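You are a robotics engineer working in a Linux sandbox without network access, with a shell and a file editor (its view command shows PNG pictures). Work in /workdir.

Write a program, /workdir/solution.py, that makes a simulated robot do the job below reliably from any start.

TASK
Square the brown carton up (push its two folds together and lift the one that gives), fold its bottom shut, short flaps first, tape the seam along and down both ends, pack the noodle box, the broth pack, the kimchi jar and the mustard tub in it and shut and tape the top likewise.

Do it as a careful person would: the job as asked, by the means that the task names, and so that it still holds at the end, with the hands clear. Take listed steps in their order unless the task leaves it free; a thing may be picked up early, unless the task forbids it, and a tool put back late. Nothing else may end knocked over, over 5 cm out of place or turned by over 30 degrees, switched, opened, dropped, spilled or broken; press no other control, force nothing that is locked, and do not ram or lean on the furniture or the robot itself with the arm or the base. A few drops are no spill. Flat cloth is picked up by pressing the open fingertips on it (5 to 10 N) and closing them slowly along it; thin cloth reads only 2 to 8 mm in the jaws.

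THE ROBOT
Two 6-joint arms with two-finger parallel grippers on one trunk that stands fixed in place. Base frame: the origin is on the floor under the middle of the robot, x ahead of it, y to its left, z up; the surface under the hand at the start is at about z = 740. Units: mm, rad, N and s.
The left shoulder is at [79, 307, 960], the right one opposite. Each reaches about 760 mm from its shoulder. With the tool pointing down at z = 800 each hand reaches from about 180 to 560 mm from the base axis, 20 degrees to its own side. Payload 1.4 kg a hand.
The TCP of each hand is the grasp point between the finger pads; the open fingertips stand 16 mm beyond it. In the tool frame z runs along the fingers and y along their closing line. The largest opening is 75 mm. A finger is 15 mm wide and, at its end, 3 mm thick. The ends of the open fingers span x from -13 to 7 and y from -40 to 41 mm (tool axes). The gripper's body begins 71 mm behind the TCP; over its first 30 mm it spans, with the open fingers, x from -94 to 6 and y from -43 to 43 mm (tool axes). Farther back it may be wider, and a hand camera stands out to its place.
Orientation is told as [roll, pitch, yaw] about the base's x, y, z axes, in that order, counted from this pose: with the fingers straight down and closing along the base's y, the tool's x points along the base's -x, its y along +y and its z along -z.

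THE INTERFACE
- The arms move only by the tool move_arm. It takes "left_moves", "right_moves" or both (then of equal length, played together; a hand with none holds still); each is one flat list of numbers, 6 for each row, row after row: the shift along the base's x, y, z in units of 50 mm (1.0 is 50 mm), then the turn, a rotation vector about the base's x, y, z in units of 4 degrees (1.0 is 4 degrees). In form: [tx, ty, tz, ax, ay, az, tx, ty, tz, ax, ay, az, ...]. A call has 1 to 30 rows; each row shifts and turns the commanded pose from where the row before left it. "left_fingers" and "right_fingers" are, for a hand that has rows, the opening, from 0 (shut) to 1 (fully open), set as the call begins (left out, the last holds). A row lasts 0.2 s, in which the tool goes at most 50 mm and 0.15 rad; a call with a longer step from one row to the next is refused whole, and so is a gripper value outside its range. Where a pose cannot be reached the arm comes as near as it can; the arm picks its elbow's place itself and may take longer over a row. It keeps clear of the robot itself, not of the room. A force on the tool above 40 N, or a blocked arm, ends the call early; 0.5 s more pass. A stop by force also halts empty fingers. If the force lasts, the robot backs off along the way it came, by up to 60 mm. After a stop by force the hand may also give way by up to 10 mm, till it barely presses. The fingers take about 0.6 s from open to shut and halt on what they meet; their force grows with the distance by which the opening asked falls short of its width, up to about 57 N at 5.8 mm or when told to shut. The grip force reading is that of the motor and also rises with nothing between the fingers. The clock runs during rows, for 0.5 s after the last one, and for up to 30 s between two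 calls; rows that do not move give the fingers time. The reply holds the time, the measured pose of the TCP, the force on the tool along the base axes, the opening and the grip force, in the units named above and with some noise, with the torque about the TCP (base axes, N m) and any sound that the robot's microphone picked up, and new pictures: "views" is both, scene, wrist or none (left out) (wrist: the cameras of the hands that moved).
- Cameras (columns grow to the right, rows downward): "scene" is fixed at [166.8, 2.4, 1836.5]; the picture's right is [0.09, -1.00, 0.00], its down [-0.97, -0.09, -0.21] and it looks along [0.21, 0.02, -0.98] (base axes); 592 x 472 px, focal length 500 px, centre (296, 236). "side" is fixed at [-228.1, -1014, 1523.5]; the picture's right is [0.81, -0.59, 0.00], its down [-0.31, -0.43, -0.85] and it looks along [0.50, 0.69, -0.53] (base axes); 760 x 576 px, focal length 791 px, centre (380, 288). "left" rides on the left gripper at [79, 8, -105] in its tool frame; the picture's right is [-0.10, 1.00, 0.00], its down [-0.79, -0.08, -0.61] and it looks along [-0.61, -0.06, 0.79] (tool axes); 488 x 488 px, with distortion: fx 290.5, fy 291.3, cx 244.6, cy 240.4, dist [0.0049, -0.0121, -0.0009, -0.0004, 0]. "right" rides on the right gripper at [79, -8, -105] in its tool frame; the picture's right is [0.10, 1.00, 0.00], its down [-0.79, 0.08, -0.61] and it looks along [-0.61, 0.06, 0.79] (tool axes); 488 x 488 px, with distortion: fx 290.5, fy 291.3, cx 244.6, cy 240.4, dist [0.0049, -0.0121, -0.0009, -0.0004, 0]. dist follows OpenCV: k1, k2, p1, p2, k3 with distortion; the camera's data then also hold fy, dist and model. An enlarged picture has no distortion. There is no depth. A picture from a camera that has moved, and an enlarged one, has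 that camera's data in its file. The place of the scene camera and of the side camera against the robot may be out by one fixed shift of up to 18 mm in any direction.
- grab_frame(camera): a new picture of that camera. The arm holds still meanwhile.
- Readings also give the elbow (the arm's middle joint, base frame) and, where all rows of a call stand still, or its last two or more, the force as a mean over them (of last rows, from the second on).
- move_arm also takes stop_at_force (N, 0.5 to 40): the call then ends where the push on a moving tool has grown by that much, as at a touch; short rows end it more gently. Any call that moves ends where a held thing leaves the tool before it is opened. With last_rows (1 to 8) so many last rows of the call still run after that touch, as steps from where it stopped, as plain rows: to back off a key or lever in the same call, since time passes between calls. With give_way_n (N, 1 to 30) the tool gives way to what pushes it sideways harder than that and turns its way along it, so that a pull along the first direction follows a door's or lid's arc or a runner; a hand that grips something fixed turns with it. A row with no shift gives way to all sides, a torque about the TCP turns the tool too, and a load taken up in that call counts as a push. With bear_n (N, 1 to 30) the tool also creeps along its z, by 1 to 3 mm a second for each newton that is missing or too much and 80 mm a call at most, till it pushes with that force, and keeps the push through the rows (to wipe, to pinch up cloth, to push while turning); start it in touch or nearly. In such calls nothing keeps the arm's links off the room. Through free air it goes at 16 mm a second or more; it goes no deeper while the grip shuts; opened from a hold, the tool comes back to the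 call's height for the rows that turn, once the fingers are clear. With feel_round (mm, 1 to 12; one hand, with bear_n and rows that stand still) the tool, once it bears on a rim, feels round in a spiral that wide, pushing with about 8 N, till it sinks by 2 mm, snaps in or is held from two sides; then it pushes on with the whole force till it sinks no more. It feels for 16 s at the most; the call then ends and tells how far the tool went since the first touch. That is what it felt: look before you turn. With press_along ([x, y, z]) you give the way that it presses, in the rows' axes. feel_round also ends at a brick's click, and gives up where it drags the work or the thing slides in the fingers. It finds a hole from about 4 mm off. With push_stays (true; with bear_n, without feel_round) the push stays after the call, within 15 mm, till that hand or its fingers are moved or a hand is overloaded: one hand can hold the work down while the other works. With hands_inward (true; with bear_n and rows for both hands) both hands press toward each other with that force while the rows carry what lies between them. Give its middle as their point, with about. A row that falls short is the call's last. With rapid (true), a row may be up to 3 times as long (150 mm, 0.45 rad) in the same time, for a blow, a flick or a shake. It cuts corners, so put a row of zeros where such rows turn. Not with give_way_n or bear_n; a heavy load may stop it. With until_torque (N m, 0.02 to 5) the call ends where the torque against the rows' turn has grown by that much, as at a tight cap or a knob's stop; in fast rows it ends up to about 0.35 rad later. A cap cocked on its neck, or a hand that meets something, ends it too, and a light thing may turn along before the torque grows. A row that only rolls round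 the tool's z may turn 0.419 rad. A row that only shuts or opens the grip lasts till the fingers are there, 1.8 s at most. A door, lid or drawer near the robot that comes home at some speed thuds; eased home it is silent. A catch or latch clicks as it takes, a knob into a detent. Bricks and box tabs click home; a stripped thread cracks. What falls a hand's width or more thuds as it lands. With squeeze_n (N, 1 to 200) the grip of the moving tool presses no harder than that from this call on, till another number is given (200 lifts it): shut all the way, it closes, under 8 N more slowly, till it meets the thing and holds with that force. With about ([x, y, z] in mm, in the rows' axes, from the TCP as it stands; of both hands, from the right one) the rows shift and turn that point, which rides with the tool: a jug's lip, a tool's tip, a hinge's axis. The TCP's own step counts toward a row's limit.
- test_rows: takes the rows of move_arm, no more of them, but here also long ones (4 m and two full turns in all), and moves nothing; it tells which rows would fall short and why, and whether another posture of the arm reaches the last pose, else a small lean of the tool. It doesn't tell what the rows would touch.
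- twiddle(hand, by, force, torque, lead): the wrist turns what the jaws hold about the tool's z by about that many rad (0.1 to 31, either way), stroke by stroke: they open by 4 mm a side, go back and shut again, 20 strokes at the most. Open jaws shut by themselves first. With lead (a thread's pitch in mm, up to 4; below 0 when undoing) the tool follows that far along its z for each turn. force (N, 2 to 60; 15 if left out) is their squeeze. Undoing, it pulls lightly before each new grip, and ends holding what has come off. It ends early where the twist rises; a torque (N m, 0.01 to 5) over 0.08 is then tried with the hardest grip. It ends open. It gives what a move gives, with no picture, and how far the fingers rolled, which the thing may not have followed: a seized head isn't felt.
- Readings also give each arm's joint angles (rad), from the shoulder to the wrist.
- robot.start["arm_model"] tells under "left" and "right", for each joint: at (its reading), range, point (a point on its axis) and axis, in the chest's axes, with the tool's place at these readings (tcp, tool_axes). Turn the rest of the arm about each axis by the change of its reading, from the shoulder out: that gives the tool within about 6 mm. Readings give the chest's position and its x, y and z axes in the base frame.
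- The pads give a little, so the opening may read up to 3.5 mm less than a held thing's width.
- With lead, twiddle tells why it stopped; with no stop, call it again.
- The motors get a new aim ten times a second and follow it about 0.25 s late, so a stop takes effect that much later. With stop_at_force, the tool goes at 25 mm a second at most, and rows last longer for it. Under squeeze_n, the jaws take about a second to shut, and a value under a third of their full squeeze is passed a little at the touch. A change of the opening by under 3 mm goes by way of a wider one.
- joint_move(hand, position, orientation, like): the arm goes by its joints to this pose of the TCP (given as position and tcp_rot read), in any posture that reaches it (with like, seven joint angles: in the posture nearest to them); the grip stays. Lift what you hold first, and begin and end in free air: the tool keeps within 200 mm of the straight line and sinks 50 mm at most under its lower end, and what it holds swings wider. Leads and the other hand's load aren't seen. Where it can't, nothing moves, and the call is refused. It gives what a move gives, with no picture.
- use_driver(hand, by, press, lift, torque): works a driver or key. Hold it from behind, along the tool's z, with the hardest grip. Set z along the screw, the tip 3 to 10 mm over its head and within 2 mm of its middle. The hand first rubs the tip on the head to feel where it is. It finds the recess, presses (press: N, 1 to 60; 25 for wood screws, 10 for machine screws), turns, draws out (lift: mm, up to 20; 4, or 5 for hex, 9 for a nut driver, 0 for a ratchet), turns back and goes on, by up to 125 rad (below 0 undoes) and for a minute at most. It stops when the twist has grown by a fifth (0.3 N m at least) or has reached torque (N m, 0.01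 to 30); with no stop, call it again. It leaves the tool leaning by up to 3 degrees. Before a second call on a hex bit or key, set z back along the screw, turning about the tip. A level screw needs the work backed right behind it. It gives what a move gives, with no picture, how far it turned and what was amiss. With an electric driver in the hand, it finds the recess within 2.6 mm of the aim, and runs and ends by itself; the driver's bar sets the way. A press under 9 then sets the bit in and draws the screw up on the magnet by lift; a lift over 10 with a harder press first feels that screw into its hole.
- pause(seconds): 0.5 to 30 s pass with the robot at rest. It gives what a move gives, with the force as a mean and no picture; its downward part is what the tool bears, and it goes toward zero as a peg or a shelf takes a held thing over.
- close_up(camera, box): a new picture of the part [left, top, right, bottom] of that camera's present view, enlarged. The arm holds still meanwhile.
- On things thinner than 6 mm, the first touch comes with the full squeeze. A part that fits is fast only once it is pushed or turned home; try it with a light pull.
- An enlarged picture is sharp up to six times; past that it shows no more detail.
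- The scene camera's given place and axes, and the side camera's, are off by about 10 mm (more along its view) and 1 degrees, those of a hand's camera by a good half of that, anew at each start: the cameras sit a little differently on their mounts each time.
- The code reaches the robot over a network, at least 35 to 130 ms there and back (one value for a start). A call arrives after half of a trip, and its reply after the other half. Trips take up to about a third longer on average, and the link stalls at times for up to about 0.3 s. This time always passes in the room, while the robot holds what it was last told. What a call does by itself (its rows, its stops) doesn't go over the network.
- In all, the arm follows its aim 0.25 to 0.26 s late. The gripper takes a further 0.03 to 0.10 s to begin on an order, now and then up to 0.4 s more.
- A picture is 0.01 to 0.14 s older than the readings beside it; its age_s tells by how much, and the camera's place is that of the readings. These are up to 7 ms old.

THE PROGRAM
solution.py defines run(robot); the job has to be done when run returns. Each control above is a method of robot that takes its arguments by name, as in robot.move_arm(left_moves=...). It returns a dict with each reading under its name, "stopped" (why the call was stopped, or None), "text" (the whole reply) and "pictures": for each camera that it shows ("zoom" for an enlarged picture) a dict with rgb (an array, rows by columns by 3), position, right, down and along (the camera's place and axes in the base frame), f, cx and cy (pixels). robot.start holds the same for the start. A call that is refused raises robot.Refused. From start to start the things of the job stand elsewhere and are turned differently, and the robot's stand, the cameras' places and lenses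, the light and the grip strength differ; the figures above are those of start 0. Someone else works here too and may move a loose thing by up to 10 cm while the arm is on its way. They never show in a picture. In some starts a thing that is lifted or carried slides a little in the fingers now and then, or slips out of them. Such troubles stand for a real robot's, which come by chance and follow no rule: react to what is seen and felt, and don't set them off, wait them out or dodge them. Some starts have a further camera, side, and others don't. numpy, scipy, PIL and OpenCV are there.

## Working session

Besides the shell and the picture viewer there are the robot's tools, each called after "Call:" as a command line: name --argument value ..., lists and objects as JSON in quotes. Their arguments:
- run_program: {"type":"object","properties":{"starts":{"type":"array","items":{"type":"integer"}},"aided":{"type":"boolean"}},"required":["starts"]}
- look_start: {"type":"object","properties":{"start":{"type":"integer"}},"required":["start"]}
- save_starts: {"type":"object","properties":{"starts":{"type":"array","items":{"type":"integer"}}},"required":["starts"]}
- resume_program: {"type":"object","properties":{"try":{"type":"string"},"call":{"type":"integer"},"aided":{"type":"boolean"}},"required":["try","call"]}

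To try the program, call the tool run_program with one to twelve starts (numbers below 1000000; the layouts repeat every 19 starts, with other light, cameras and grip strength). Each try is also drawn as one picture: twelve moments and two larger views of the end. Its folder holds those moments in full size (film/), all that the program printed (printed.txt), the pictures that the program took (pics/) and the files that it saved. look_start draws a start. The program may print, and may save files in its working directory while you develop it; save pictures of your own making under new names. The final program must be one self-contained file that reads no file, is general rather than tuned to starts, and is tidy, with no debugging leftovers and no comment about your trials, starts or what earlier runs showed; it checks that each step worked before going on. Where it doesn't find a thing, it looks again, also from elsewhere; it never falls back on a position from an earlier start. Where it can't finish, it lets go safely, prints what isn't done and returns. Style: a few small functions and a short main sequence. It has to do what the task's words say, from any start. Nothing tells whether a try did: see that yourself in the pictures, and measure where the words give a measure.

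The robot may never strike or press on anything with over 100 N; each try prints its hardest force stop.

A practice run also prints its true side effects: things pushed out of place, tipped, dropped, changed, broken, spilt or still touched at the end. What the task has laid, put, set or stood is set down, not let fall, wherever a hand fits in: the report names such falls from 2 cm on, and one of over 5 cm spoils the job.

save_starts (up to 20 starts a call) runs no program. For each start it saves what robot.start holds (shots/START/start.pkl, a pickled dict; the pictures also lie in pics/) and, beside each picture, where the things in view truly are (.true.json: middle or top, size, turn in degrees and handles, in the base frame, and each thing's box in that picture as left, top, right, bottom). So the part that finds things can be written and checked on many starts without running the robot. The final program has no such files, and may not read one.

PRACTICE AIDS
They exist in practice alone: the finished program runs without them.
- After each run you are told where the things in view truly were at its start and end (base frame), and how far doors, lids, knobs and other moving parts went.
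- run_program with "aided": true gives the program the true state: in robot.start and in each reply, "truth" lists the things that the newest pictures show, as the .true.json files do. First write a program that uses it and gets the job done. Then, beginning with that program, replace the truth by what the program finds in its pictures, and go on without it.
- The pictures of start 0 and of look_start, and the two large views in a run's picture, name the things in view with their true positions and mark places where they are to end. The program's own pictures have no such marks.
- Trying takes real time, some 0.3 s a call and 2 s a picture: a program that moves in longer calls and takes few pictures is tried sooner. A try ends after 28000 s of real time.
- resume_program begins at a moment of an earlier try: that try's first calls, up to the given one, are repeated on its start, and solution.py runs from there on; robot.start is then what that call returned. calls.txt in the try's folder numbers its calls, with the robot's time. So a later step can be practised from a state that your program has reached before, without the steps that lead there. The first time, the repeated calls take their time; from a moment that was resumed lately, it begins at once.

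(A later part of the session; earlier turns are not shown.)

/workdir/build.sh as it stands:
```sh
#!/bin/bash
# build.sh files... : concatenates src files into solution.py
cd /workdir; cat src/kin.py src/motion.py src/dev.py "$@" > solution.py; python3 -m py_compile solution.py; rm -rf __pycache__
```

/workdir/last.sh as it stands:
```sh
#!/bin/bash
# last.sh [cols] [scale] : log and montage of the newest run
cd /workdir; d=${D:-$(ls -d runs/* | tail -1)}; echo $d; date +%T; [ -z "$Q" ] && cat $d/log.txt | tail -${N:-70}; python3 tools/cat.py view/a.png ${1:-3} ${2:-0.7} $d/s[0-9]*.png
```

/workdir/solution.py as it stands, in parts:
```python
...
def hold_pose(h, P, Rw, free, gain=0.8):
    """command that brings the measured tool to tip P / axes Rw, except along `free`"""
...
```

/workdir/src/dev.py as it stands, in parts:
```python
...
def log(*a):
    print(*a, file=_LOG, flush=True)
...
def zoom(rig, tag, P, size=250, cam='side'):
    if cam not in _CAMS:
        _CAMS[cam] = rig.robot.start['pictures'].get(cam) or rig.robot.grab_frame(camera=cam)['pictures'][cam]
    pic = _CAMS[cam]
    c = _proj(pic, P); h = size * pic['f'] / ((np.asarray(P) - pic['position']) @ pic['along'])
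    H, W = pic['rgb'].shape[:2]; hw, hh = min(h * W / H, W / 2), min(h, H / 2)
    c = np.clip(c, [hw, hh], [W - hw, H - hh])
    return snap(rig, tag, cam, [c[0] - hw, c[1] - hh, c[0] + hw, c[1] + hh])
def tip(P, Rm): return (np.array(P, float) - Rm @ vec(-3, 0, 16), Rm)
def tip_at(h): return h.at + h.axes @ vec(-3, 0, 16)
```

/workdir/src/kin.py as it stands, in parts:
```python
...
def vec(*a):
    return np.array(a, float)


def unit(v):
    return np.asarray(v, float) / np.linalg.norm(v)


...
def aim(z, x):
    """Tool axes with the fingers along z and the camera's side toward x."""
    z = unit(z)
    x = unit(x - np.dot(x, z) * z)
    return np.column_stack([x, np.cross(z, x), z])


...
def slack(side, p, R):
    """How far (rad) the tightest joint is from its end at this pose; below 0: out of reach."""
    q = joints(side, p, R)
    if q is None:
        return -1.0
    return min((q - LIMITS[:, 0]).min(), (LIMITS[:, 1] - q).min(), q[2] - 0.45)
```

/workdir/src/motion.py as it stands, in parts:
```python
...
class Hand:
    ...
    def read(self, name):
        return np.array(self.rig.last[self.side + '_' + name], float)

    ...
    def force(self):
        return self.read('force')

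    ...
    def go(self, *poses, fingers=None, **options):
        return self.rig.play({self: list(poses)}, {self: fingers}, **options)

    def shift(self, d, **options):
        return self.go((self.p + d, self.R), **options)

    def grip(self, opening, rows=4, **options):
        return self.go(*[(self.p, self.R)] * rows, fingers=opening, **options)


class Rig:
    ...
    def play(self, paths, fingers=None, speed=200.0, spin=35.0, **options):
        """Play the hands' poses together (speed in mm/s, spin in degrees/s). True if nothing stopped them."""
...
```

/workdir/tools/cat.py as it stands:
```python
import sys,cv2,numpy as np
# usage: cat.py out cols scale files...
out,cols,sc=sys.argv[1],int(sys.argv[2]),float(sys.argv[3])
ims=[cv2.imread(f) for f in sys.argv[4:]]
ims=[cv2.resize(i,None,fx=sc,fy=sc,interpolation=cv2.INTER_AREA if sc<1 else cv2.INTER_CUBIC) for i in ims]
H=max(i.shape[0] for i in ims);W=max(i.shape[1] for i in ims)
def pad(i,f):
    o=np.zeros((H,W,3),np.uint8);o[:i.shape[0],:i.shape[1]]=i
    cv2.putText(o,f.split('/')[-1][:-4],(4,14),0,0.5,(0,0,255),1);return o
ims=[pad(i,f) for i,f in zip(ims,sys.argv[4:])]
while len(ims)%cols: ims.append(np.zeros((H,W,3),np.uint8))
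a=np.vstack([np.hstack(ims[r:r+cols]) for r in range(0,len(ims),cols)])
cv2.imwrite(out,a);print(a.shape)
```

Call:
run_program --starts '[6]' --aided true

```text
start 6: the program ran to its end; ended at 22 s after 29 calls; force stops 0; side effects: carton back is still touched; picture: runs/012_start6/film.png
truly, at the start (base frame, mm): brown carton middle [396.0, -35.0, 742.0], turned -90.0 degrees; noodle box middle [411.0, 259.0, 757.0], turned -8.0 degrees; brown carton inside top [346.0, -35.0, 818.0], turned -90.0 degrees; broth pack middle [429.0, 158.0, 772.0], turned -113.0 degrees; kimchi jar middle [604.0, 205.0, 770.0], turned -64.0 degrees; mustard tub middle [568.0, 332.0, 760.0], turned -113.0 degrees; brown carton front bottom flap middle [302.0, -35.0, 742.0], turned to 0.0 degrees (shut 90.0, open 0.0); brown carton left bottom flap middle [306.0, 0.0, 748.0], turned to 0.0 degrees (shut 90.0, open 0.0); brown carton back bottom flap middle [301.0, -185.0, 751.0], turned to 0.0 degrees (shut 90.0, open 0.0); brown carton left wall middle [396.0, 0.0, 748.0], turned to 2.0 degrees (shut 90.0, open 0.0); brown carton right bottom flap middle [305.0, -220.0, 744.0], turned to -0.0 degrees (shut 90.0, open 0.0); brown carton back wall middle [395.0, -185.0, 751.0], turned to 178.0 degrees (shut 90.0, open 0.0); splash pan middle [375.0, 410.0, 749.0], turned -78.0 degrees; brown carton right wall middle [395.0, -221.0, 744.0], turned to 2.0 degrees (shut 90.0, open 0.0); brown carton left top flap middle [486.0, -1.0, 748.0], turned to 0.0 degrees (shut 90.0, open 0.0); brown carton front top flap middle [490.0, -36.0, 742.0], turned to 0.0 degrees (shut 90.0, open 0.0)
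truly, at the end (base frame, mm): brown carton middle [397.0, -15.0, 743.0], turned -91.0 degrees; noodle box middle [411.0, 259.0, 757.0], turned -8.0 degrees; brown carton inside top [347.0, -15.0, 819.0], turned -91.0 degrees; broth pack middle [430.0, 158.0, 772.0], turned -113.0 degrees; kimchi jar middle [604.0, 205.0, 770.0], turned -64.0 degrees; mustard tub middle [568.0, 332.0, 760.0], turned -113.0 degrees; brown carton left wall middle [397.0, 20.0, 749.0], turned to 2.0 degrees (shut 90.0, open 0.0); brown carton right wall middle [394.0, -200.0, 744.0], turned to 2.0 degrees (shut 90.0, open 0.0); brown carton left bottom flap middle [307.0, 21.0, 749.0], turned to 0.0 degrees (shut 90.0, open 0.0); brown carton front bottom flap middle [303.0, -14.0, 743.0], turned to 0.0 degrees (shut 90.0, open 0.0); brown carton back wall middle [395.0, -165.0, 751.0], turned to 178.0 degrees (shut 90.0, open 0.0); brown carton left top flap middle [487.0, 19.0, 749.0], turned to 0.0 degrees (shut 90.0, open 0.0); brown carton right bottom flap middle [305.0, -199.0, 744.0], turned to -0.0 degrees (shut 90.0, open 0.0); brown carton right top flap middle [484.0, -201.0, 744.0], turned to -0.0 degrees (shut 90.0, open 0.0); brown carton front top flap middle [491.0, -16.0, 743.0], turned to 0.0 degrees (shut 90.0, open 0.0); brown carton back bottom flap middle [301.0, -164.0, 751.0], turned to 0.0 degrees (shut 90.0, open 0.0)
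truly, parts that move: brown carton front bottom flap turns from 90 (shut) to 0 (open) degrees: 0 at the start, 0 to 0 on the way, 0 at the end; brown carton left bottom flap turns from 90 (shut) to 0 (open) degrees: 0 at the start, 0 to 0 on the way, 0 at the end; brown carton back bottom flap turns from 90 (shut) to 0 (open) degrees: 0 at the start, 0 to 0 on the way, 0 at the end; brown carton left wall turns from 90 (shut) to 0 (open) degrees: 2 at the start, 2 to 2 on the way, 2 at the end; brown carton right bottom flap turns from 90 (shut) to 0 (open) degrees: -0 at the start, -0 to -0 on the way, -0 at the end; brown carton back wall turns from 90 (shut) to 0 (open) degrees: 178 at the start, 178 to 178 on the way, 178 at the end; brown carton right wall turns from 90 (shut) to 0 (open) degrees: 2 at the start, 2 to 2 on the way, 2 at the end; brown carton left top flap turns from 90 (shut) to 0 (open) degrees: 0 at the start, 0 to 0 on the way, 0 at the end
```

```bash
cd /workdir; ./last.sh 4 0.6 | cut -c1-150 | tail -24
```

```text
  t10.3 l p[386  75 760] e[ 1. -2. -1.] er0.5 F[-0.  1. -0.] w0.0 sl0.90 | r p[ 387 -298  762] e[-1. -2. -1.] er0.9 F[ 1. -1. -1.] w0.0 sl1.06 
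TRUTH k1 rW=2 lW=2 bW=178 lB=0 rB=-0 fB=0 bB=0 lT=0 rT=-0 brown carton [396.0, -33.0, 742.0] yaw-90.0 tilt0 red tape gun [490.0, -385.0, 769.0] yaw-1.
  t11.1 l p[386  74 762] e[ 1. -2. -1.] er0.5 F[ 0. -1. -0.] w0.0 sl0.90 | r p[ 387 -296  762] e[-1. -2. -1.] er1.0 F[ 1.  0. -1.] w0.0 sl1.06 
  t11.9 l p[386  71 764] e[ 0. -2. -0.] er0.4 F[-0.  0. -0.] w0.0 sl0.91 | r p[ 388 -294  765] e[-0. -2. -1.] er0.9 F[ 0. -0. -1.] w0.0 sl1.06 
TRUTH k3 rW=2 lW=2 bW=178 lB=0 rB=-0 fB=0 bB=0 lT=0 rT=-0 fT=0 brown carton [396.0, -29.0, 742.0] yaw-90.0 tilt0
  t12.8 l p[386  69 766] e[ 0. -2.  0.] er0.4 F[-0.  0.  0.] w0.0 sl0.91 | r p[ 387 -292  766] e[-1. -2. -1.] er0.9 F[ 0. -0.  0.] w0.0 sl1.06 
  t13.6 l p[386  68 766] e[ 0. -1. -0.] er0.4 F[ 0. -0. -1.] w0.0 sl0.92 | r p[ 387 -290  768] e[-1. -2. -0.] er0.9 F[ 0.  0. -0.] w0.0 sl1.05 
TRUTH k5 rW=2 lW=2 bW=178 lB=0 rB=-0 fB=0 bB=0 lT=0 rT=-0 fT=0 brown carton [396.0, -25.0, 742.0] yaw-90.0 tilt0
  t14.5 l p[386  66 768] e[-1. -2. -1.] er0.6 F[-0.  1. -0.] w0.0 sl0.92 | r p[ 387 -288  769] e[-1. -2. -0.] er0.9 F[ 0. -0. -0.] w0.0 sl1.05 
  t15.2 l p[387  64 769] e[ 1. -2.  0.] er0.7 F[-1. -0.  0.] w0.0 sl0.93 | r p[ 386 -287  769] e[-2. -3. -0.] er1.0 F[ 1.  0. -1.] w0.0 sl1.05 
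TRUTH k7 rW=2 lW=2 bW=178 lB=0 rB=-0 fB=0 bB=0 lT=0 rT=-0 fT=0 brown carton [396.0, -22.0, 742.0] yaw-90.0 tilt0
  t16.1 l p[387  62 769] e[ 1. -1.  1.] er0.6 F[-2.  1.  0.] w0.0 sl0.93 | r p[ 386 -284  769] e[-2. -2. -1.] er0.9 F[-0. -0. -0.] w0.0 sl1.05 
  t16.9 l p[386  60 768] e[ 0. -1.  0.] er0.6 F[0. 1. 1.] w0.0 sl0.93 | r p[ 388 -282  770] e[-2. -2. -0.] er0.9 F[-1.  0.  0.] w0.0 sl1.05 
TRUTH k9 rW=2 lW=2 bW=178 lB=0 rB=-0 fB=0 bB=0 lT=0 rT=-0 fT=0 brown carton [396.0, -17.0, 742.0] yaw-91.0 tilt0
  t17.8 l p[387  58 769] e[ 1. -1.  1.] er0.6 F[-1.  0.  1.] w0.0 sl0.93 | r p[ 388 -280  770] e[-2. -2. -0.] er0.9 F[-0. -1.  0.] w0.0 sl1.05 
  t18.7 l p[386  56 768] e[ 1. -1.  0.] er0.6 F[ 1. -1. -0.] w0.0 sl0.94 | r p[ 388 -278  770] e[-1. -2.  0.] er0.9 F[-1. -0. -1.] w0.0 sl1.06 
TRUTH k11 rW=2 lW=2 bW=178 lB=0 rB=-0 fB=0 bB=0 lT=0 rT=-0 fT=0 brown carton [396.0, -16.0, 742.0] yaw-91.0 tilt0
  t19.5 l p[386  54 768] e[ 1. -1. -0.] er0.5 F[-1.  1. -1.] w0.0 sl0.94 | r p[ 387 -276  769] e[-2. -2. -0.] er0.9 F[ 1. -0. -1.] w0.0 sl1.06 
  t20.3 l p[387  51 769] e[ 2. -2.  0.] er0.6 F[-1.  0. -1.] w0.0 sl0.95 | r p[ 387 -274  769] e[-2. -2. -1.] er0.4 F[ 0. -0.  2.] w0.0 sl1.06 
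TRUTH k13 rW=2 lW=2 bW=178 lB=0 rB=-0 fB=0 bB=0 lT=0 rT=-0 fT=0 brown carton [397.0, -15.0, 743.0] yaw-91.0 tilt1
  t21.2 l p[387  50 769] e[ 2. -1.  1.] er0.5 F[0. 0. 1.] w0.0 sl0.95 | r p[ 387 -272  770] e[-2. -2. -0.] er0.4 F[-1.  0. -0.] w0.0 sl1.07 
  t22.0 l p[386  48 768] e[ 2. -1.  0.] er0.3 F[ 0. -0. -1.] w0.0 sl0.95 | r p[ 387 -270  770] e[-2. -2.  0.] er0.2 F[-0.  0. -0.] w0.0 sl1.06 
TRUTH k15 rW=2 lW=2 bW=178 lB=0 rB=-0 fB=0 bB=0 lT=0 rT=-0 fT=0 brown carton [397.0, -15.0, 743.0] yaw-91.0 tilt0
(566, 1420, 3)
```

```bash
cd /workdir; python3 - <<'E'
s=open('exp/e2.py').read()
open('src/dev.py','a').write(s[:s.index('def run')])
E
cat > exp/e2.py <<'E'

def run(robot):
    rig = Rig(robot); L, R = rig.left, rig.right
    x = 349.
    RL = aim((0.2, -0.45, -0.85), -X)
    RR = aim((0.1, 0.42, -0.9), -X)
    C = (x, -150, 800)
    rig.play({L: [tip((x, 50, 900), RL)], R: [tip((x, -350, 900), RR)]}, {L: 0, R: 0})
    rig.play({L: [tip((x, 50, 760), RL)], R: [tip((x, -350, 760), RR)]})
    for h in (L, R):
        h.shift(-40 * Z, speed=20, stop_at_force=4)
    want = {h: (tip_at(h) + 1 * Z, h.R) for h in (L, R)}
    rig.play({L: [(L.p - 15 * Y + Z, RL)], R: [(R.p + 15 * Y + Z, RR)]}, speed=30)
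    up = 0
    for k in range(24):
        paths = {}
        f = (L.force[1] - R.force[1]) / 2
        if f > 8: up = min(up + 2, 10)
        for h, s in ((L, -1), (R, 1)):
            P, Rw = want[h]
            p, Rn = hold_pose(h, P + up * Z, Rw, Y)
            paths[h] = [(p + s * 2.5 * Y, Rn)]
        if not rig.play(paths, speed=40): break
        if k % 3 == 2:
            T, _ = zoom(rig, 'k%d' % k, C, cam='scene')
            if T['back wall']['now'] < 170: break
    zoom(rig, 'end', C, cam='scene')
E
./build.sh exp/e2.py
```

```text
(no output)
```

Call:
run_program --starts '[15]' --aided true

```text
start 15: the program ran to its end; ended at 31 s after 38 calls; force stops 0; side effects: carton is still touched; picture: runs/013_start15/film.png
truly, at the start (base frame, mm): brown carton middle [350.0, -75.0, 742.0], turned -90.0 degrees; noodle box middle [262.0, 141.0, 757.0], turned 130.0 degrees; brown carton inside top [300.0, -75.0, 818.0], turned -90.0 degrees; broth pack middle [524.0, 200.0, 772.0], turned -65.0 degrees; kimchi jar middle [439.0, 129.0, 770.0], turned 57.0 degrees; mustard tub middle [421.0, 262.0, 760.0], turned -29.0 degrees; tie ring middle [258.0, 535.0, 746.0], turned -45.0 degrees; brown carton left bottom flap middle [260.0, -40.0, 748.0], turned to 0.0 degrees (shut 90.0, open 0.0); brown carton front bottom flap middle [256.0, -75.0, 742.0], turned to 0.0 degrees (shut 90.0, open 0.0); splash pan middle [275.0, 360.0, 749.0], turned -78.0 degrees; brown carton left wall middle [350.0, -40.0, 748.0], turned to 2.0 degrees (shut 90.0, open 0.0); cup washer foot middle [435.0, 485.0, 759.0], turned -90.0 degrees; brown carton back bottom flap middle [256.0, -225.0, 751.0], turned to 0.0 degrees (shut 90.0,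 open 0.0); brown carton back wall middle [350.0, -225.0, 751.0], turned to 178.0 degrees (shut 90.0, open 0.0); brown carton left top flap middle [440.0, -40.0, 748.0], turned to 0.0 degrees (shut 90.0, open 0.0); brown carton front top flap middle [444.0, -75.0, 742.0], turned to 0.0 degrees (shut 90.0, open 0.0)
truly, at the end (base frame, mm): brown carton middle [351.0, -140.0, 742.0], turned -87.0 degrees; noodle box middle [262.0, 141.0, 757.0], turned 130.0 degrees; brown carton inside top [302.0, -142.0, 818.0], turned -87.0 degrees; broth pack middle [524.0, 200.0, 772.0], turned -65.0 degrees; kimchi jar middle [439.0, 129.0, 770.0], turned 57.0 degrees; mustard tub middle [421.0, 262.0, 760.0], turned -29.0 degrees; brown carton back wall middle [359.0, -289.0, 751.0], turned to 178.0 degrees (shut 90.0, open 0.0); brown carton back bottom flap middle [265.0, -294.0, 751.0], turned to 0.0 degrees (shut 90.0, open 0.0); brown carton left wall middle [349.0, -104.0, 748.0], turned to 2.0 degrees (shut 90.0, open 0.0); brown carton back top flap middle [453.0, -284.0, 751.0], turned to 0.0 degrees (shut 90.0, open 0.0); brown carton left bottom flap middle [260.0, -109.0, 748.0], turned to 0.0 degrees (shut 90.0, open 0.0); brown carton left top flap middle [439.0, -100.0, 748.0], turned to 0.0 degrees (shut 90.0, open 0.0); brown carton front bottom flap middle [258.0, -144.0, 742.0], turned to 0.0 degrees (shut 90.0, open 0.0); brown carton front top flap middle [445.0, -135.0, 742.0], turned to 0.0 degrees (shut 90.0, open 0.0); red tape gun middle [360.0, -461.0, 769.0], turned 1.0 degrees; carton leaflet middle [645.0, -130.0, 873.0], turned -90.0 degrees
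truly, parts that move: brown carton left bottom flap turns from 90 (shut) to 0 (open) degrees: 0 at the start, 0 to 0 on the way, 0 at the end; brown carton front bottom flap turns from 90 (shut) to 0 (open) degrees: 0 at the start, 0 to 0 on the way, 0 at the end; brown carton left wall turns from 90 (shut) to 0 (open) degrees: 2 at the start, 2 to 2 on the way, 2 at the end; brown carton back bottom flap turns from 90 (shut) to 0 (open) degrees: 0 at the start, 0 to 0 on the way, 0 at the end; brown carton back wall turns from 90 (shut) to 0 (open) degrees: 178 at the start, 178 to 178 on the way, 178 at the end; brown carton left top flap turns from 90 (shut) to 0 (open) degrees: 0 at the start, 0 to 0 on the way, 0 at the end; brown carton front top flap turns from 90 (shut) to 0 (open) degrees: 0 at the start, 0 to 0 on the way, 0 at the end; brown carton back top flap turns from 90 (shut) to 0 (open) degrees: 0 at the start, 0 to 0 on the way, 0 at the end
```

```bash
cd /workdir; ./last.sh 4 0.6 | cut -c1-150 | sed 's/w0.0 sl[0-9.]*//g; s/lB=.*brown//' | tail -34
```

```text
  t9.6 l p[343  40 754] e[-0.  0.  0.] er0.7 F[-2.  0.  1.]  | r p[ 342 -338  775] e[-2.  1. -0.] er0.9 F[ 0.  0. -1.]  
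  t10.4 l p[343  37 753] e[-0. -0. -0.] er0.5 F[-1. -1.  0.]  | r p[ 343 -336  776] e[-1.  1.  1.] er0.5 F[-1.  0.  0.]  
  t11.3 l p[343  34 753] e[-0. -1. -0.] er0.5 F[-1. -0.  0.]  | r p[ 344 -334  776] e[-0.  0.  1.] er0.4 F[ 1.  1. -0.]  
TRUTH k2 lW=2 bW=178  carton [349.0, -87.0, 742.0] yaw-89.0 tilt0 red tape gun [359.0, -444.0, 769.0] yaw6.0 tilt0
  t12.2 l p[343  31 753] e[-1. -1. -1.] er0.5 F[-1.  1.  0.]  | r p[ 343 -330  775] e[-1.  1.  1.] er0.4 F[ 1. -0.  0.]  
  t13.1 l p[344  29 754] e[-0. -1. -1.] er0.5 F[-1. -0.  0.]  | r p[ 342 -329  775] e[-2. -0.  0.] er0.1 F[ 1. -1. -1.]  
  t13.9 l p[344  27 753] e[ 0. -0. -1.] er0.2 F[-1.  1.  2.]  | r p[ 345 -327  775] e[-1. -0.  0.] er0.1 F[-1.  1.  1.]  
TRUTH k5 lW=2 bW=178  carton [349.0, -94.0, 742.0] yaw-89.0 tilt0 red tape gun [359.0, -444.0, 769.0] yaw6.0 tilt0
  t14.9 l p[344  26 752] e[ 1.  1. -2.] er0.3 F[-1.  5.  5.]  | r p[ 342 -324  774] e[-2.  0. -1.] er0.1 F[ 0. -1. -0.]  
  t15.7 l p[344  26 752] e[ 1.  3. -3.] er0.8 F[1. 8. 8.]  | r p[ 345 -322  776] e[-0. -0. -1.] er0.2 F[ 1. -0. -1.]  
  t16.6 l p[343  21 755] e[ 1.  1. -1.] er0.5 F[1. 1. 0.]  | r p[ 344 -320  777] e[-1. -1.  1.] er0.2 F[ 1. -2.  0.]  
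TRUTH k8 lW=2 bW=178  carton [349.0, -99.0, 742.0] yaw-89.0 tilt0 red tape gun [359.0, -444.0, 769.0] yaw6.0 tilt0
  t17.6 l p[344  18 754] e[ 1.  1. -1.] er0.4 F[-2.  2.  3.]  | r p[ 343 -317  775] e[-1. -1. -0.] er0.4 F[ 0. -0. -0.]  
  t18.6 l p[342  14 754] e[-0. -1. -0.] er0.5 F[-2.  3.  4.]  | r p[ 343 -314  775] e[-1. -0. -0.] er0.5 F[ 1.  1. -1.]  
  t19.4 l p[344  11 754] e[ 0. -1.  1.] er0.7 F[-1.  1.  1.]  | r p[ 344 -312  775] e[-0. -0. -0.] er0.6 F[0. 0. 0.]  
TRUTH k11 lW=2 bW=178  carton [349.0, -109.0, 742.0] yaw-88.0 tilt0 red tape gun [359.0, -444.0, 769.0] yaw6.0 tilt
  t20.4 l p[343   8 754] e[ 0. -1.  1.] er0.8 F[-0.  0.  2.]  | r p[ 343 -310  776] e[-1. -0. -0.] er0.3 F[ 0. -1.  0.]  
  t21.2 l p[344   5 754] e[ 1. -2.  1.] er0.7 F[-1.  1.  4.]  | r p[ 343 -307  776] e[-1. -0.  1.] er0.3 F[-0. -0.  0.]  
  t22.3 l p[344   3 754] e[ 2. -1.  2.] er0.6 F[-0.  1.  2.]  | r p[ 345 -305  775] e[-0. -1.  1.] er0.7 F[-0.  1.  0.]  
TRUTH k14 lW=2 bW=178  carton [349.0, -117.0, 742.0] yaw-88.0 tilt0 red tape gun [359.0, -444.0, 769.0] yaw6.0 tilt
  t23.3 l p[344   0 754] e[ 2. -2.  2.] er0.8 F[0. 4. 6.]  | r p[ 344 -302  775] e[-0. -1. -0.] er0.5 F[ 0. -0.  0.]  
  t24.2 l p[344  -3 754] e[ 3. -3.  2.] er0.9 F[-1.  5.  6.]  | r p[ 343 -301  775] e[-0. -2. -0.] er0.4 F[ 1. -0. -0.]  
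  t25.1 l p[344  -5 754] e[ 3. -2.  2.] er1.0 F[-0.  3.  6.]  | r p[ 343 -298  776] e[-1. -1.  0.] er0.3 F[ 1. -1.  0.]  
TRUTH k17 lW=2 bW=178  carton [350.0, -125.0, 742.0] yaw-88.0 tilt0 red tape gun [359.0, -447.0, 769.0] yaw3.0 tilt
  t26.1 l p[344  -7 754] e[ 3. -2.  2.] er1.0 F[-1.  3.  5.]  | r p[ 342 -295  776] e[-2. -1.  0.] er0.4 F[ 0.  0. -0.]  
  t26.9 l p[343 -10 753] e[ 3. -2.  2.] er1.1 F[-0.  5.  8.]  | r p[ 344 -293  776] e[-0. -2.  1.] er0.2 F[-1.  1. -0.]  
  t27.7 l p[343 -12 754] e[ 3. -2.  2.] er1.0 F[-0.  4.  5.]  | r p[ 343 -290  775] e[-1. -1.  0.] er0.1 F[ 2. -1. -1.]  
TRUTH k20 lW=2 bW=178  carton [351.0, -132.0, 742.0] yaw-87.0 tilt0 red tape gun [359.0, -454.0, 769.0] yaw2.0 tilt
  t28.8 l p[343 -14 754] e[ 3. -1.  3.] er0.9 F[0. 4. 6.]  | r p[ 343 -288  774] e[-1. -1. -0.] er0.3 F[ 0.  0. -0.]  
  t29.6 l p[343 -17 753] e[ 3. -1.  3.] er0.8 F[-2.  4.  7.]  | r p[ 344 -285  776] e[-1. -1.  0.] er0.4 F[ 1.  0. -1.]  
  t30.5 l p[343 -20 753] e[ 2. -2.  3.] er0.9 F[-0.  4.  7.]  | r p[ 344 -282  776] e[-1. -1.  0.] er0.6 F[ 1. -1. -1.]  
TRUTH k23 lW=2 bW=178  carton [351.0, -140.0, 742.0] yaw-87.0 tilt0 red tape gun [360.0, -461.0, 769.0] yaw1.0 tilt
TRUTH end lW=2 bW=178  carton [351.0, -140.0, 742.0] yaw-87.0 tilt0 red tape gun [360.0, -461.0, 769.0] yaw1.0 tilt
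(849, 1420, 3)
```

```bash
cd /workdir; cat > exp/e4.py <<'E'

def run(robot):
    rig = Rig(robot); L, R = rig.left, rig.right
    cam = robot.start['pictures']['side']
    out = {}
    def shot(name, P, size=190):
        T, pic = zoom(rig, name, P, size)
        out[name] = (pic, R.at, R.axes); pickle.dump(out, open('shots.pkl', 'wb'))
        return T
    P = vec(400, -480, 950)
    d = unit(P - cam['position'])
    R1 = aim(np.cross(d, vec(0.8, -0.6, 0)) * -np.sign(np.cross(d, vec(0.8, -0.6, 0))[2]), -d)
    log(slack('right', P, R1))
    z = R1[:, 2]
    # tool y along the view
    R2 = aim(z, np.cross(d, z)); R2 = R2 if R2[0, 0] < 0 else aim(z, -np.cross(d, z))
    P = vec(330, -400, 880)
    d = unit(P - cam['position']); side = unit(np.cross(d, Z)); z = -np.cross(side, d)
    for name, Rm, f in (('alongx_open', aim(z, -d), 1), ('alongx_shut', aim(z, -d), 0), ('alongy', aim(z, -side), 0)):
        log(name, slack('right', P, Rm))
        R.go((P, Rm), fingers=f); R.grip(f)
        shot(name, P - 110 * z)
E
./build.sh exp/e4.py
cat > tools/plat.py <<'E'
import pickle,numpy as np
d=pickle.load(open('shots/0/start.pkl','rb'))['pictures']
def ray(p,u,v): return p['along']+p['right']*(u-p['cx'])/p['f']+p['down']*(v-p['cy'])/p['f']
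def at(p,u,v,z): r=ray(p,u,v); return (p['position']+r*(z-p['position'][2])/r[2]).round()
for z in (850,870,890): print(z,at(d['scene'],75,327,z),at(d['scene'],498,358,z),at(d['side'],363,473,z),at(d['side'],122,196,z),at(d['side'],108,566,z))
print('table',at(d['scene'],38,282,740),at(d['scene'],530,318,740),at(d['scene'],100,55,740),at(d['side'],760,378,740),at(d['side'],690,576,740))
print('sheet',at(d['scene'],342,131,740),at(d['scene'],470,143,740),at(d['side'],645,400,740))
E
python3 tools/plat.py
```

```text
850 [156. 432. 850.] [ 172. -386.  850.] [ 151. -455.  850.] [195. 450. 850.] [-138. -410.  850.]
870 [156. 423. 870.] [ 172. -378.  870.] [ 139. -472.  870.] [183. 406. 870.] [-141. -428.  870.]
890 [157. 415. 890.] [ 172. -370.  890.] [ 128. -488.  890.] [170. 363. 890.] [-143. -446.  890.]
table [244. 579. 740.] [ 263. -497.  740.] [802. 538. 740.] [ 843. -562.  740.] [ 431. -729.  740.]
sheet [658. -61. 740.] [ 656. -360.  740.] [ 650. -490.  740.]
```

Call:
run_program --starts '[0]'

```text
start 0: the program ran to its end; ended at 12 s after 9 calls; force stops 0; side effects: none; picture: runs/014_start0/film.png
truly, at the start (base frame, mm): noodle box middle [392.0, 62.0, 757.0], turned -1.0 degrees; brown carton inside top [400.0, -180.0, 818.0], turned -107.0 degrees; broth pack middle [307.0, -72.0, 772.0], turned 24.0 degrees; kimchi jar middle [460.0, -22.0, 770.0], turned -100.0 degrees; mustard tub middle [569.0, -18.0, 760.0], turned 170.0 degrees; brown carton back bottom flap middle [314.0, -310.0, 751.0], turned to 0.0 degrees (shut 90.0, open 0.0); brown carton back wall middle [403.0, -338.0, 751.0], turned to 178.0 degrees (shut 90.0, open 0.0); tie ring middle [358.0, 385.0, 746.0], turned -45.0 degrees; brown carton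 right bottom flap middle [307.0, -345.0, 744.0], turned to -0.0 degrees (shut 90.0, open 0.0); brown carton right wall middle [393.0, -372.0, 744.0], turned to 2.0 degrees (shut 90.0, open 0.0); brown carton front bottom flap middle [358.0, -167.0, 742.0], turned to 0.0 degrees (shut 90.0, open 0.0); brown carton back top flap middle [493.0, -366.0, 751.0], turned to 0.0 degrees (shut 90.0, open 0.0); brown carton left bottom flap middle [372.0, -135.0, 748.0], turned to 0.0 degrees (shut 90.0, open 0.0); brown carton left wall middle [458.0, -162.0, 748.0], turned to 2.0 degrees (shut 90.0, open 0.0); brown carton right top flap middle [479.0, -398.0, 744.0], turned to -0.0 degrees (shut 90.0, open 0.0); brown carton front top flap middle [537.0, -223.0, 742.0], turned to 0.0 degrees (shut 90.0, open 0.0)
truly, at the end (base frame, mm): noodle box middle [392.0, 62.0, 757.0], turned -1.0 degrees; brown carton inside top [400.0, -180.0, 818.0], turned -107.0 degrees; broth pack middle [307.0, -72.0, 772.0], turned 24.0 degrees; kimchi jar middle [460.0, -22.0, 770.0], turned -100.0 degrees; mustard tub middle [569.0, -18.0, 760.0], turned 170.0 degrees; brown carton right bottom flap middle [307.0, -345.0, 744.0], turned to -0.0 degrees (shut 90.0, open 0.0); brown carton right wall middle [393.0, -372.0, 744.0], turned to 2.0 degrees (shut 90.0, open 0.0); brown carton back bottom flap middle [314.0, -310.0, 751.0], turned to 0.0 degrees (shut 90.0, open 0.0); brown carton back wall middle [403.0, -338.0, 751.0], turned to 178.0 degrees (shut 90.0, open 0.0); brown carton right top flap middle [479.0, -398.0, 744.0], turned to -0.0 degrees (shut 90.0, open 0.0); brown carton back top flap middle [493.0, -366.0, 751.0], turned to 0.0 degrees (shut 90.0, open 0.0); tie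 ring middle [358.0, 385.0, 746.0], turned -45.0 degrees; brown carton front bottom flap middle [358.0, -167.0, 742.0], turned to 0.0 degrees (shut 90.0, open 0.0); red tape gun middle [496.0, -577.0, 769.0], turned 1.0 degrees; brown carton left bottom flap middle [372.0, -135.0, 748.0], turned to 0.0 degrees (shut 90.0, open 0.0); brown carton left wall middle [458.0, -162.0, 748.0], turned to 2.0 degrees (shut 90.0, open 0.0)
truly, parts that move: brown carton back bottom flap turns from 90 (shut) to 0 (open) degrees: 0 at the start, 0 to 0 on the way, 0 at the end; brown carton back wall turns from 90 (shut) to 0 (open) degrees: 178 at the start, 178 to 178 on the way, 178 at the end; brown carton right bottom flap turns from 90 (shut) to 0 (open) degrees: -0 at the start, -0 to -0 on the way, -0 at the end; brown carton right wall turns from 90 (shut) to 0 (open) degrees: 2 at the start, 2 to 2 on the way, 2 at the end; brown carton front bottom flap turns from 90 (shut) to 0 (open) degrees: 0 at the start, 0 to 0 on the way, 0 at the end; brown carton back top flap turns from 90 (shut) to 0 (open) degrees: 0 at the start, 0 to 0 on the way, 0 at the end; brown carton left bottom flap turns from 90 (shut) to 0 (open) degrees: 0 at the start, 0 to 0 on the way, 0 at the end; brown carton left wall turns from 90 (shut) to 0 (open) degrees: 2 at the start, 2 to 2 on the way, 2 at the end
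```

```bash
cd /workdir; cat $(ls -d runs/* | tail -1)/log.txt | cut -c1-150; cat > tools/rect.py <<'E'
import pickle,sys,numpy as np,cv2
out=pickle.load(open(sys.argv[1],'rb')); ims=[]
for name,(pic,p,R) in out.items():
    a=R[:,1] if abs(R[:,0]@pic['along'])>abs(R[:,1]@pic['along']) else R[:,0]
    s=2.0; xs=np.arange(-150,130,1/s); zs=np.arange(-330,40,1/s)
    A,B=np.meshgrid(xs,zs); P=p+A[...,None]*a+B[...,None]*R[:,2]-pic['position']
    if name.startswith('alongx'): P=P-20*R[:,0]
    w=P@pic['along']; im=cv2.remap(pic['rgb'],(pic['cx']+pic['f']*(P@pic['right'])/w).astype('f4'),(pic['cy']+pic['f']*(P@pic['down'])/w).astype('f4'),1)
    im=(255*(im/255.)**0.55).astype('u1')
    for x in range(-150,130,50): cv2.line(im,(int((x+150)*s),0),(int((x+150)*s),2000),(255,0,0),1); cv2.putText(im,str(x),(int((x+150)*s),12),0,.4,(255,0,0))
    for z in range(-300,40,50): cv2.line(im,(0,int((z+330)*s)),(2000,int((z+330)*s)),(255,0,0),1); cv2.putText(im,str(z),(0,int((z+330)*s)),0,.4,(255,0,0))
    ims.append(im)
cv2.imwrite('view/a.png',np.hstack(ims)[...,::-1])
E
python3 tools/rect.py $(ls -d runs/* | tail -1)/shots.pkl
```

```text
-0.025569425270262958
alongx_open 0.23253280850456282
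  t2.4 r p[ 330 -400  881] e[0. 0. 1.] er0.4 F[0. 0. 1.] w74.9 sl0.23 
  t3.8 r p[ 330 -400  881] e[0. 0. 1.] er0.4 F[ 0. -0.  0.] w74.9 sl0.23 
TRUTH alongx_open 
alongx_shut 0.23253280850456282
  t5.2 r p[ 330 -400  880] e[-0.  0.  0.] er0.2 F[ 1. -0.  0.] w0.0 sl0.23 
  t6.6 r p[ 330 -400  880] e[-0.  0.  0.] er0.2 F[-1. -0.  0.] w0.0 sl0.23 
TRUTH alongx_shut 
alongy 0.19079748714161893
  t9.9 r p[ 330 -400  878] e[ 0.  0. -2.] er0.3 F[-1. -0.  0.] w0.0 sl0.19 
  t11.4 r p[ 330 -400  878] e[ 0.  0. -2.] er0.3 F[1. 0. 0.] w0.0 sl0.19 
TRUTH alongy 
```

View /workdir/view/a.png

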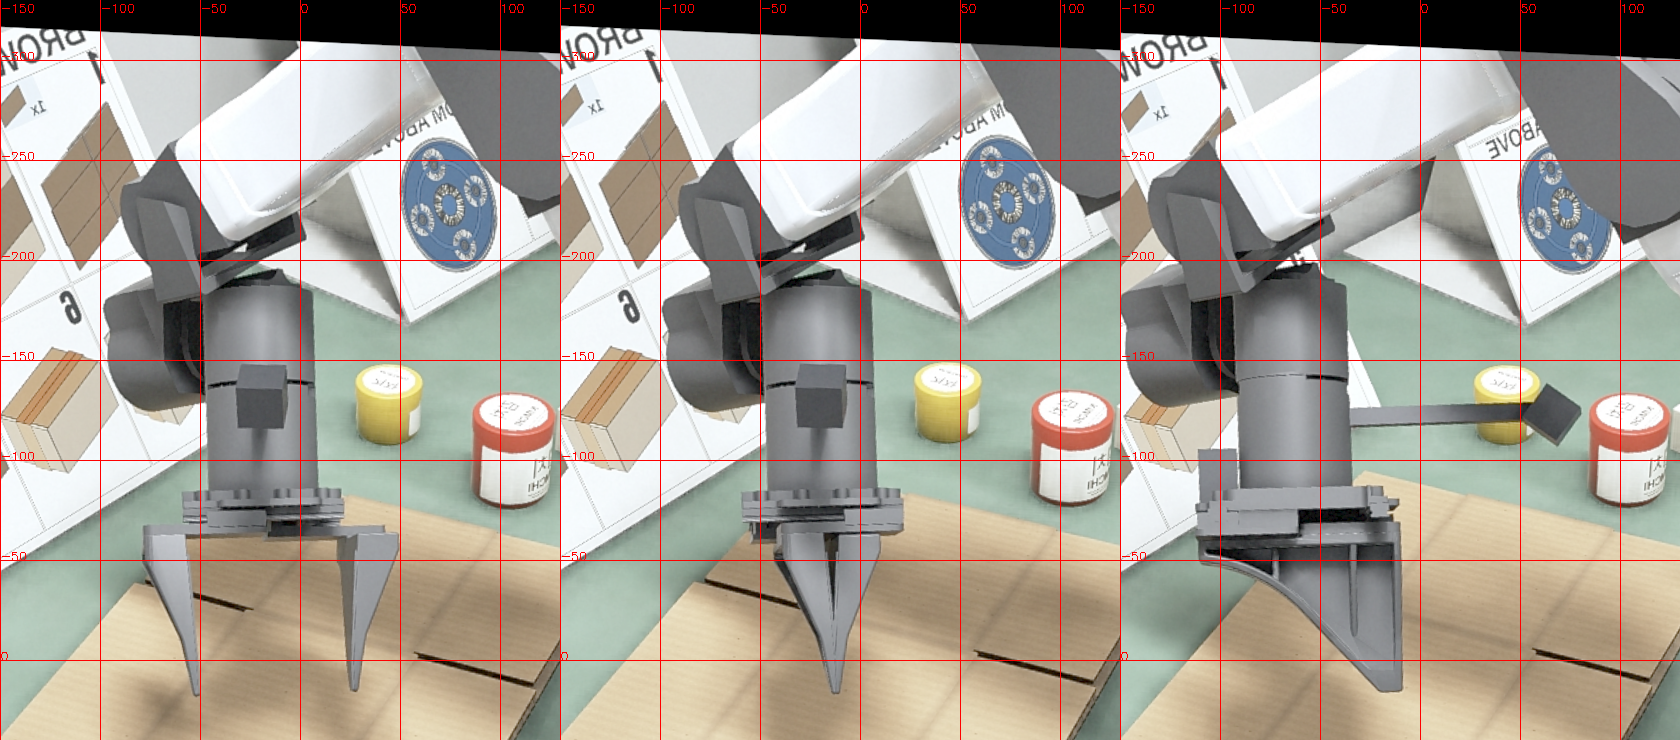

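```bash
cd /workdir
cat > exp/e3.py <<'E'

def run(robot):
    rig = Rig(robot); L, R = rig.left, rig.right
    C = (390, -100, 800)
    want = {h: (tip_at(h) + 1 * Z, h.axes) for h in (L, R)}
    up = 0
    for k in range(27):
        paths = {}
        f = (L.force[1] - R.force[1]) / 2
        if f > 8: up = min(up + 2, 10)
        for h, s in ((L, -1), (R, 1)):
            P, Rw = want[h]
            p, Rn = hold_pose(h, P + up * Z, Rw, Y)
            paths[h] = [(p + s * 2.5 * Y, Rn)]
        if not rig.play(paths, speed=40): break
        if k % 3 == 2:
            T, _ = zoom(rig, 'k%d' % k, C, cam='scene')
            if T['back wall']['now'] < 170: break
    zoom(rig, 'end', C, cam='scene')
E
./build.sh exp/e3.py; head -7 runs/008_start6/calls.txt
```

```text
1 2.2 s move_arm
2 3.6 s move_arm
3 5.6 s move_arm
4 7.3 s move_arm
5 8.5 s move_arm
6 9.3 s move_arm
7 9.4 s close_up
```

Call:
resume_program --try "008_start6" --call 5 --aided true

```text
start 6: the program ran to its end; ended at 31 s after 38 calls; force stops 0; side effects: carton is still touched; carton right is still touched; picture: runs/015_start6/film.png
truly, at the start (base frame, mm): brown carton middle [396.0, -35.0, 742.0], turned -90.0 degrees; noodle box middle [411.0, 259.0, 757.0], turned -8.0 degrees; brown carton inside top [346.0, -35.0, 818.0], turned -90.0 degrees; broth pack middle [429.0, 158.0, 772.0], turned -113.0 degrees; kimchi jar middle [604.0, 205.0, 770.0], turned -64.0 degrees; mustard tub middle [568.0, 332.0, 760.0], turned -113.0 degrees; brown carton front bottom flap middle [302.0, -35.0, 742.0], turned to 0.0 degrees (shut 90.0, open 0.0); brown carton left bottom flap middle [306.0, 0.0, 748.0], turned to 0.0 degrees (shut 90.0, open 0.0); brown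 carton back bottom flap middle [301.0, -185.0, 751.0], turned to 0.0 degrees (shut 90.0, open 0.0); brown carton left wall middle [396.0, 0.0, 748.0], turned to 2.0 degrees (shut 90.0, open 0.0); brown carton right bottom flap middle [305.0, -220.0, 744.0], turned to -0.0 degrees (shut 90.0, open 0.0); brown carton back wall middle [395.0, -185.0, 751.0], turned to 178.0 degrees (shut 90.0, open 0.0); splash pan middle [375.0, 410.0, 749.0], turned -78.0 degrees; brown carton right wall middle [395.0, -221.0, 744.0], turned to 2.0 degrees (shut 90.0, open 0.0); brown carton left top flap middle [486.0, -1.0, 748.0], turned to 0.0 degrees (shut 90.0, open 0.0); brown carton front top flap middle [490.0, -36.0, 742.0], turned to 0.0 degrees (shut 90.0, open 0.0)
truly, at the end (base frame, mm): brown carton middle [396.0, -31.0, 749.0], turned -89.0 degrees; noodle box middle [411.0, 259.0, 757.0], turned -8.0 degrees; brown carton inside top [346.0, -32.0, 826.0], turned -89.0 degrees; broth pack middle [430.0, 158.0, 772.0], turned -113.0 degrees; kimchi jar middle [604.0, 205.0, 770.0], turned -64.0 degrees; mustard tub middle [568.0, 332.0, 760.0], turned -113.0 degrees; brown carton left wall middle [395.0, 4.0, 755.0], turned to 2.0 degrees (shut 90.0, open 0.0); brown carton right wall middle [398.0, -216.0, 753.0], turned to 2.0 degrees (shut 90.0, open 0.0); brown carton left bottom flap middle [305.0, 3.0, 756.0], turned to 0.0 degrees (shut 90.0, open 0.0); brown carton right bottom flap middle [308.0, -217.0, 753.0], turned to -0.0 degrees (shut 90.0, open 0.0); brown carton back wall middle [398.0, -181.0, 759.0], turned to 178.0 degrees (shut 90.0, open 0.0); brown carton right top flap middle [488.0, -215.0, 752.0], turned to -0.0 degrees (shut 90.0, open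 0.0); brown carton left top flap middle [485.0, 5.0, 755.0], turned to 0.0 degrees (shut 90.0, open 0.0); brown carton front bottom flap middle [302.0, -33.0, 749.0], turned to -0.0 degrees (shut 90.0, open 0.0); brown carton back bottom flap middle [304.0, -182.0, 759.0], turned to 0.0 degrees (shut 90.0, open 0.0); red tape gun middle [490.0, -385.0, 769.0], turned -1.0 degrees
truly, parts that move: brown carton front bottom flap turns from 90 (shut) to 0 (open) degrees: 0 at the start, 0 to 0 on the way, -0 at the end; brown carton left bottom flap turns from 90 (shut) to 0 (open) degrees: 0 at the start, 0 to 0 on the way, 0 at the end; brown carton back bottom flap turns from 90 (shut) to 0 (open) degrees: 0 at the start, 0 to 0 on the way, 0 at the end; brown carton left wall turns from 90 (shut) to 0 (open) degrees: 2 at the start, 2 to 2 on the way, 2 at the end; brown carton right bottom flap turns from 90 (shut) to 0 (open) degrees: -0 at the start, -0 to -0 on the way, -0 at the end; brown carton back wall turns from 90 (shut) to 0 (open) degrees: 178 at the start, 178 to 178 on the way, 178 at the end; brown carton right wall turns from 90 (shut) to 0 (open) degrees: 2 at the start, 2 to 2 on the way, 2 at the end; brown carton left top flap turns from 90 (shut) to 0 (open) degrees: 0 at the start, 0 to 0 on the way, 0 at the end
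```

```bash
cd /workdir; ./last.sh 4 0.6 | sed 's/w0.0 sl[0-9.]*//g; s/lB=.*brown//; s/red tape.*//; s/ e\[[^]]*\]//g' | cut -c1-150 | tail -34
```

```text
  t11.8 l p[383  79 752] er2.8 F[1. 3. 2.]  | r p[ 385 -305  758] er2.5 F[-1. -8.  6.]  
  t12.6 l p[383  79 752] er3.4 F[-0.  4.  0.]  | r p[ 385 -305  758] er3.2 F[ -0. -10.   6.]  
  t13.5 l p[382  79 752] er3.8 F[ 2.  4. -1.]  | r p[ 385 -304  759] er3.7 F[-1. -7.  6.]  
TRUTH k5 rW=2 lW=2 bW=178  carton [394.0, -38.0, 742.0] yaw-90.0 tilt0 
  t14.4 l p[381  79 752] er4.4 F[-0.  7.  4.]  | r p[ 385 -304  759] er4.4 F[ -1. -11.   7.]  
  t15.2 l p[382  79 753] er5.0 F[ 0.  6. -2.]  | r p[ 385 -304  759] er5.0 F[ -0. -10.   3.]  
  t16.0 l p[382  79 753] er5.6 F[ 2.  6. -1.]  | r p[ 386 -303  760] er5.8 F[  2. -10.   3.]  
TRUTH k8 rW=2 lW=2 bW=178  carton [394.0, -37.0, 742.0] yaw-89.0 tilt0 
  t16.9 l p[382  80 753] er6.8 F[-1.  9. -0.]  | r p[ 387 -302  759] er6.3 F[  1. -10.   1.]  
  t17.6 l p[381  81 754] er7.7 F[ 0. 10. -2.]  | r p[ 389 -300  762] er7.0 F[  1. -10.  -2.]  
  t18.4 l p[383  80 756] er8.7 F[-0. 10. -1.]  | r p[ 389 -300  764] er7.4 F[  1. -11.  -0.]  
TRUTH k11 rW=2 lW=2 bW=178  carton [397.0, -34.0, 745.0] yaw-89.0 tilt0 
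  t19.3 l p[383  81 759] er9.5 F[ 0. 10. -2.]  | r p[ 386 -299  766] er7.9 F[  1. -11.  -2.]  
  t20.1 l p[383  82 761] er10.2 F[ 1. 12. -1.]  | r p[ 386 -298  768] er8.3 F[  0. -12.  -1.]  
  t20.9 l p[383  83 763] er11.0 F[-2. 13. -0.]  | r p[ 388 -297  769] er9.0 F[  1. -13.   0.]  
TRUTH k14 rW=2 lW=2 bW=178  carton [396.0, -32.0, 751.0] yaw-89.0 tilt1 
  t21.8 l p[383  83 762] er11.6 F[-0. 14.  1.]  | r p[ 386 -296  768] er9.5 F[  0. -14.  -1.]  
  t22.5 l p[382  83 762] er12.4 F[-1. 14.  0.]  | r p[ 385 -295  768] er9.9 F[ -1. -13.  -0.]  
  t23.3 l p[382  82 762] er13.1 F[-2. 15.  0.]  | r p[ 387 -295  769] er10.5 F[  0. -14.  -0.]  
TRUTH k17 rW=2 lW=2 bW=178  carton [396.0, -31.0, 750.0] yaw-89.0 tilt0 
  t24.2 l p[382  83 762] er13.9 F[-1. 16. -1.]  | r p[ 387 -294  768] er11.2 F[  1. -17.  -1.]  
  t25.0 l p[382  83 762] er14.5 F[-1. 16. -0.]  | r p[ 386 -294  768] er12.0 F[  1. -16.   0.]  
  t25.8 l p[382  83 762] er15.3 F[ 0. 18. -0.]  | r p[ 386 -293  768] er12.7 F[  1. -19.  -1.]  
TRUTH k20 rW=2 lW=2 bW=178  carton [396.0, -30.0, 749.0] yaw-89.0 tilt1 
  t26.6 l p[384  82 762] er15.8 F[-2. 18.  0.]  | r p[ 386 -294  768] er13.5 F[ -0. -18.  -0.]  
  t27.4 l p[384  82 762] er16.3 F[-3. 20. -0.]  | r p[ 385 -293  767] er14.2 F[  2. -20.  -1.]  
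  t28.2 l p[383  82 762] er16.6 F[-1. 20.  0.]  | r p[ 385 -293  768] er15.0 F[  1. -20.  -0.]  
TRUTH k23 rW=2 lW=2 bW=178  carton [396.0, -31.0, 750.0] yaw-90.0 tilt1 
  t29.1 l p[383  80 762] er16.9 F[-2. 22.  0.]  | r p[ 387 -294  768] er15.8 F[  0. -20.   1.]  
  t29.9 l p[382  80 762] er17.8 F[ 1. 22. -1.]  | r p[ 386 -294  768] er16.5 F[  2. -22.  -1.]  
  t30.6 l p[382  80 761] er18.6 F[-1. 22. -0.]  | r p[ 386 -294  769] er17.3 F[  1. -22.   0.]  
TRUTH k26 rW=2 lW=2 bW=178  carton [396.0, -31.0, 749.0] yaw-89.0 tilt0 
TRUTH end rW=2 lW=2 bW=178  carton [396.0, -31.0, 749.0] yaw-89.0 tilt0 
(849, 1420, 3)
```

```bash
cd /workdir
cat > exp/e2.py <<'E'

def run(robot):
    rig = Rig(robot); L, R = rig.left, rig.right
    x = 392.
    RL = aim((0.3, -0.38, -0.85), -X)
    RR = aim((0.1, 0.02, -0.9), -X)
    C = (x, -100, 800)
    rig.play({L: [tip((x, 88, 900), RL)], R: [tip((x, -312, 900), RR)]}, {L: 0, R: 0})
    rig.play({L: [tip((x, 88, 760), RL)], R: [tip((x, -312, 760), RR)]})
    for h in (L, R):
        h.shift(-40 * Z, speed=20, stop_at_force=4)
    rig.play({L: [(L.p - 15 * Y + 0.5 * Z, RL)], R: [(R.p + 19 * Y + Z, RR)]}, speed=30)
    want = {h: (tip_at(h) + 1 * Z, h.axes) for h in (L, R)}
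    up = 0
    for k in range(21):
        paths = {}
        f = (L.force[1] - R.force[1]) / 2
        if f > 7: up = min(up + 2, 8)
        for h, s in ((L, -1), (R, 1)):
            P, Rw = want[h]
            p, Rn = hold_pose(h, P + up * Z, Rw, Y)
            paths[h] = [(p + s * 4 * Y, Rn)]
        if not rig.play(paths, speed=40): break
        if k % 3 == 2:
            T, _ = zoom(rig, 'k%d' % k, C, cam='scene')
            if T['back wall']['now'] < 170: break
    zoom(rig, 'end', C, cam='scene')
E
./build.sh exp/e2.py
cat > lg.sh <<'E'
#!/bin/bash
/workdir/last.sh "$@" | sed 's/ sl[0-9.]\+//g; s/red tape gun/gun/; s/ e\[[^]]*\]//g; s/\.0,/,/g; s/\.0\]/]/g; s/w0.0//g; s/\. / /g; s/  */ /g; s/the force on the tool changed.*/touch/' | cut -c1-${W:-170}
E
chmod +x lg.sh
```

```text
(no output)
```

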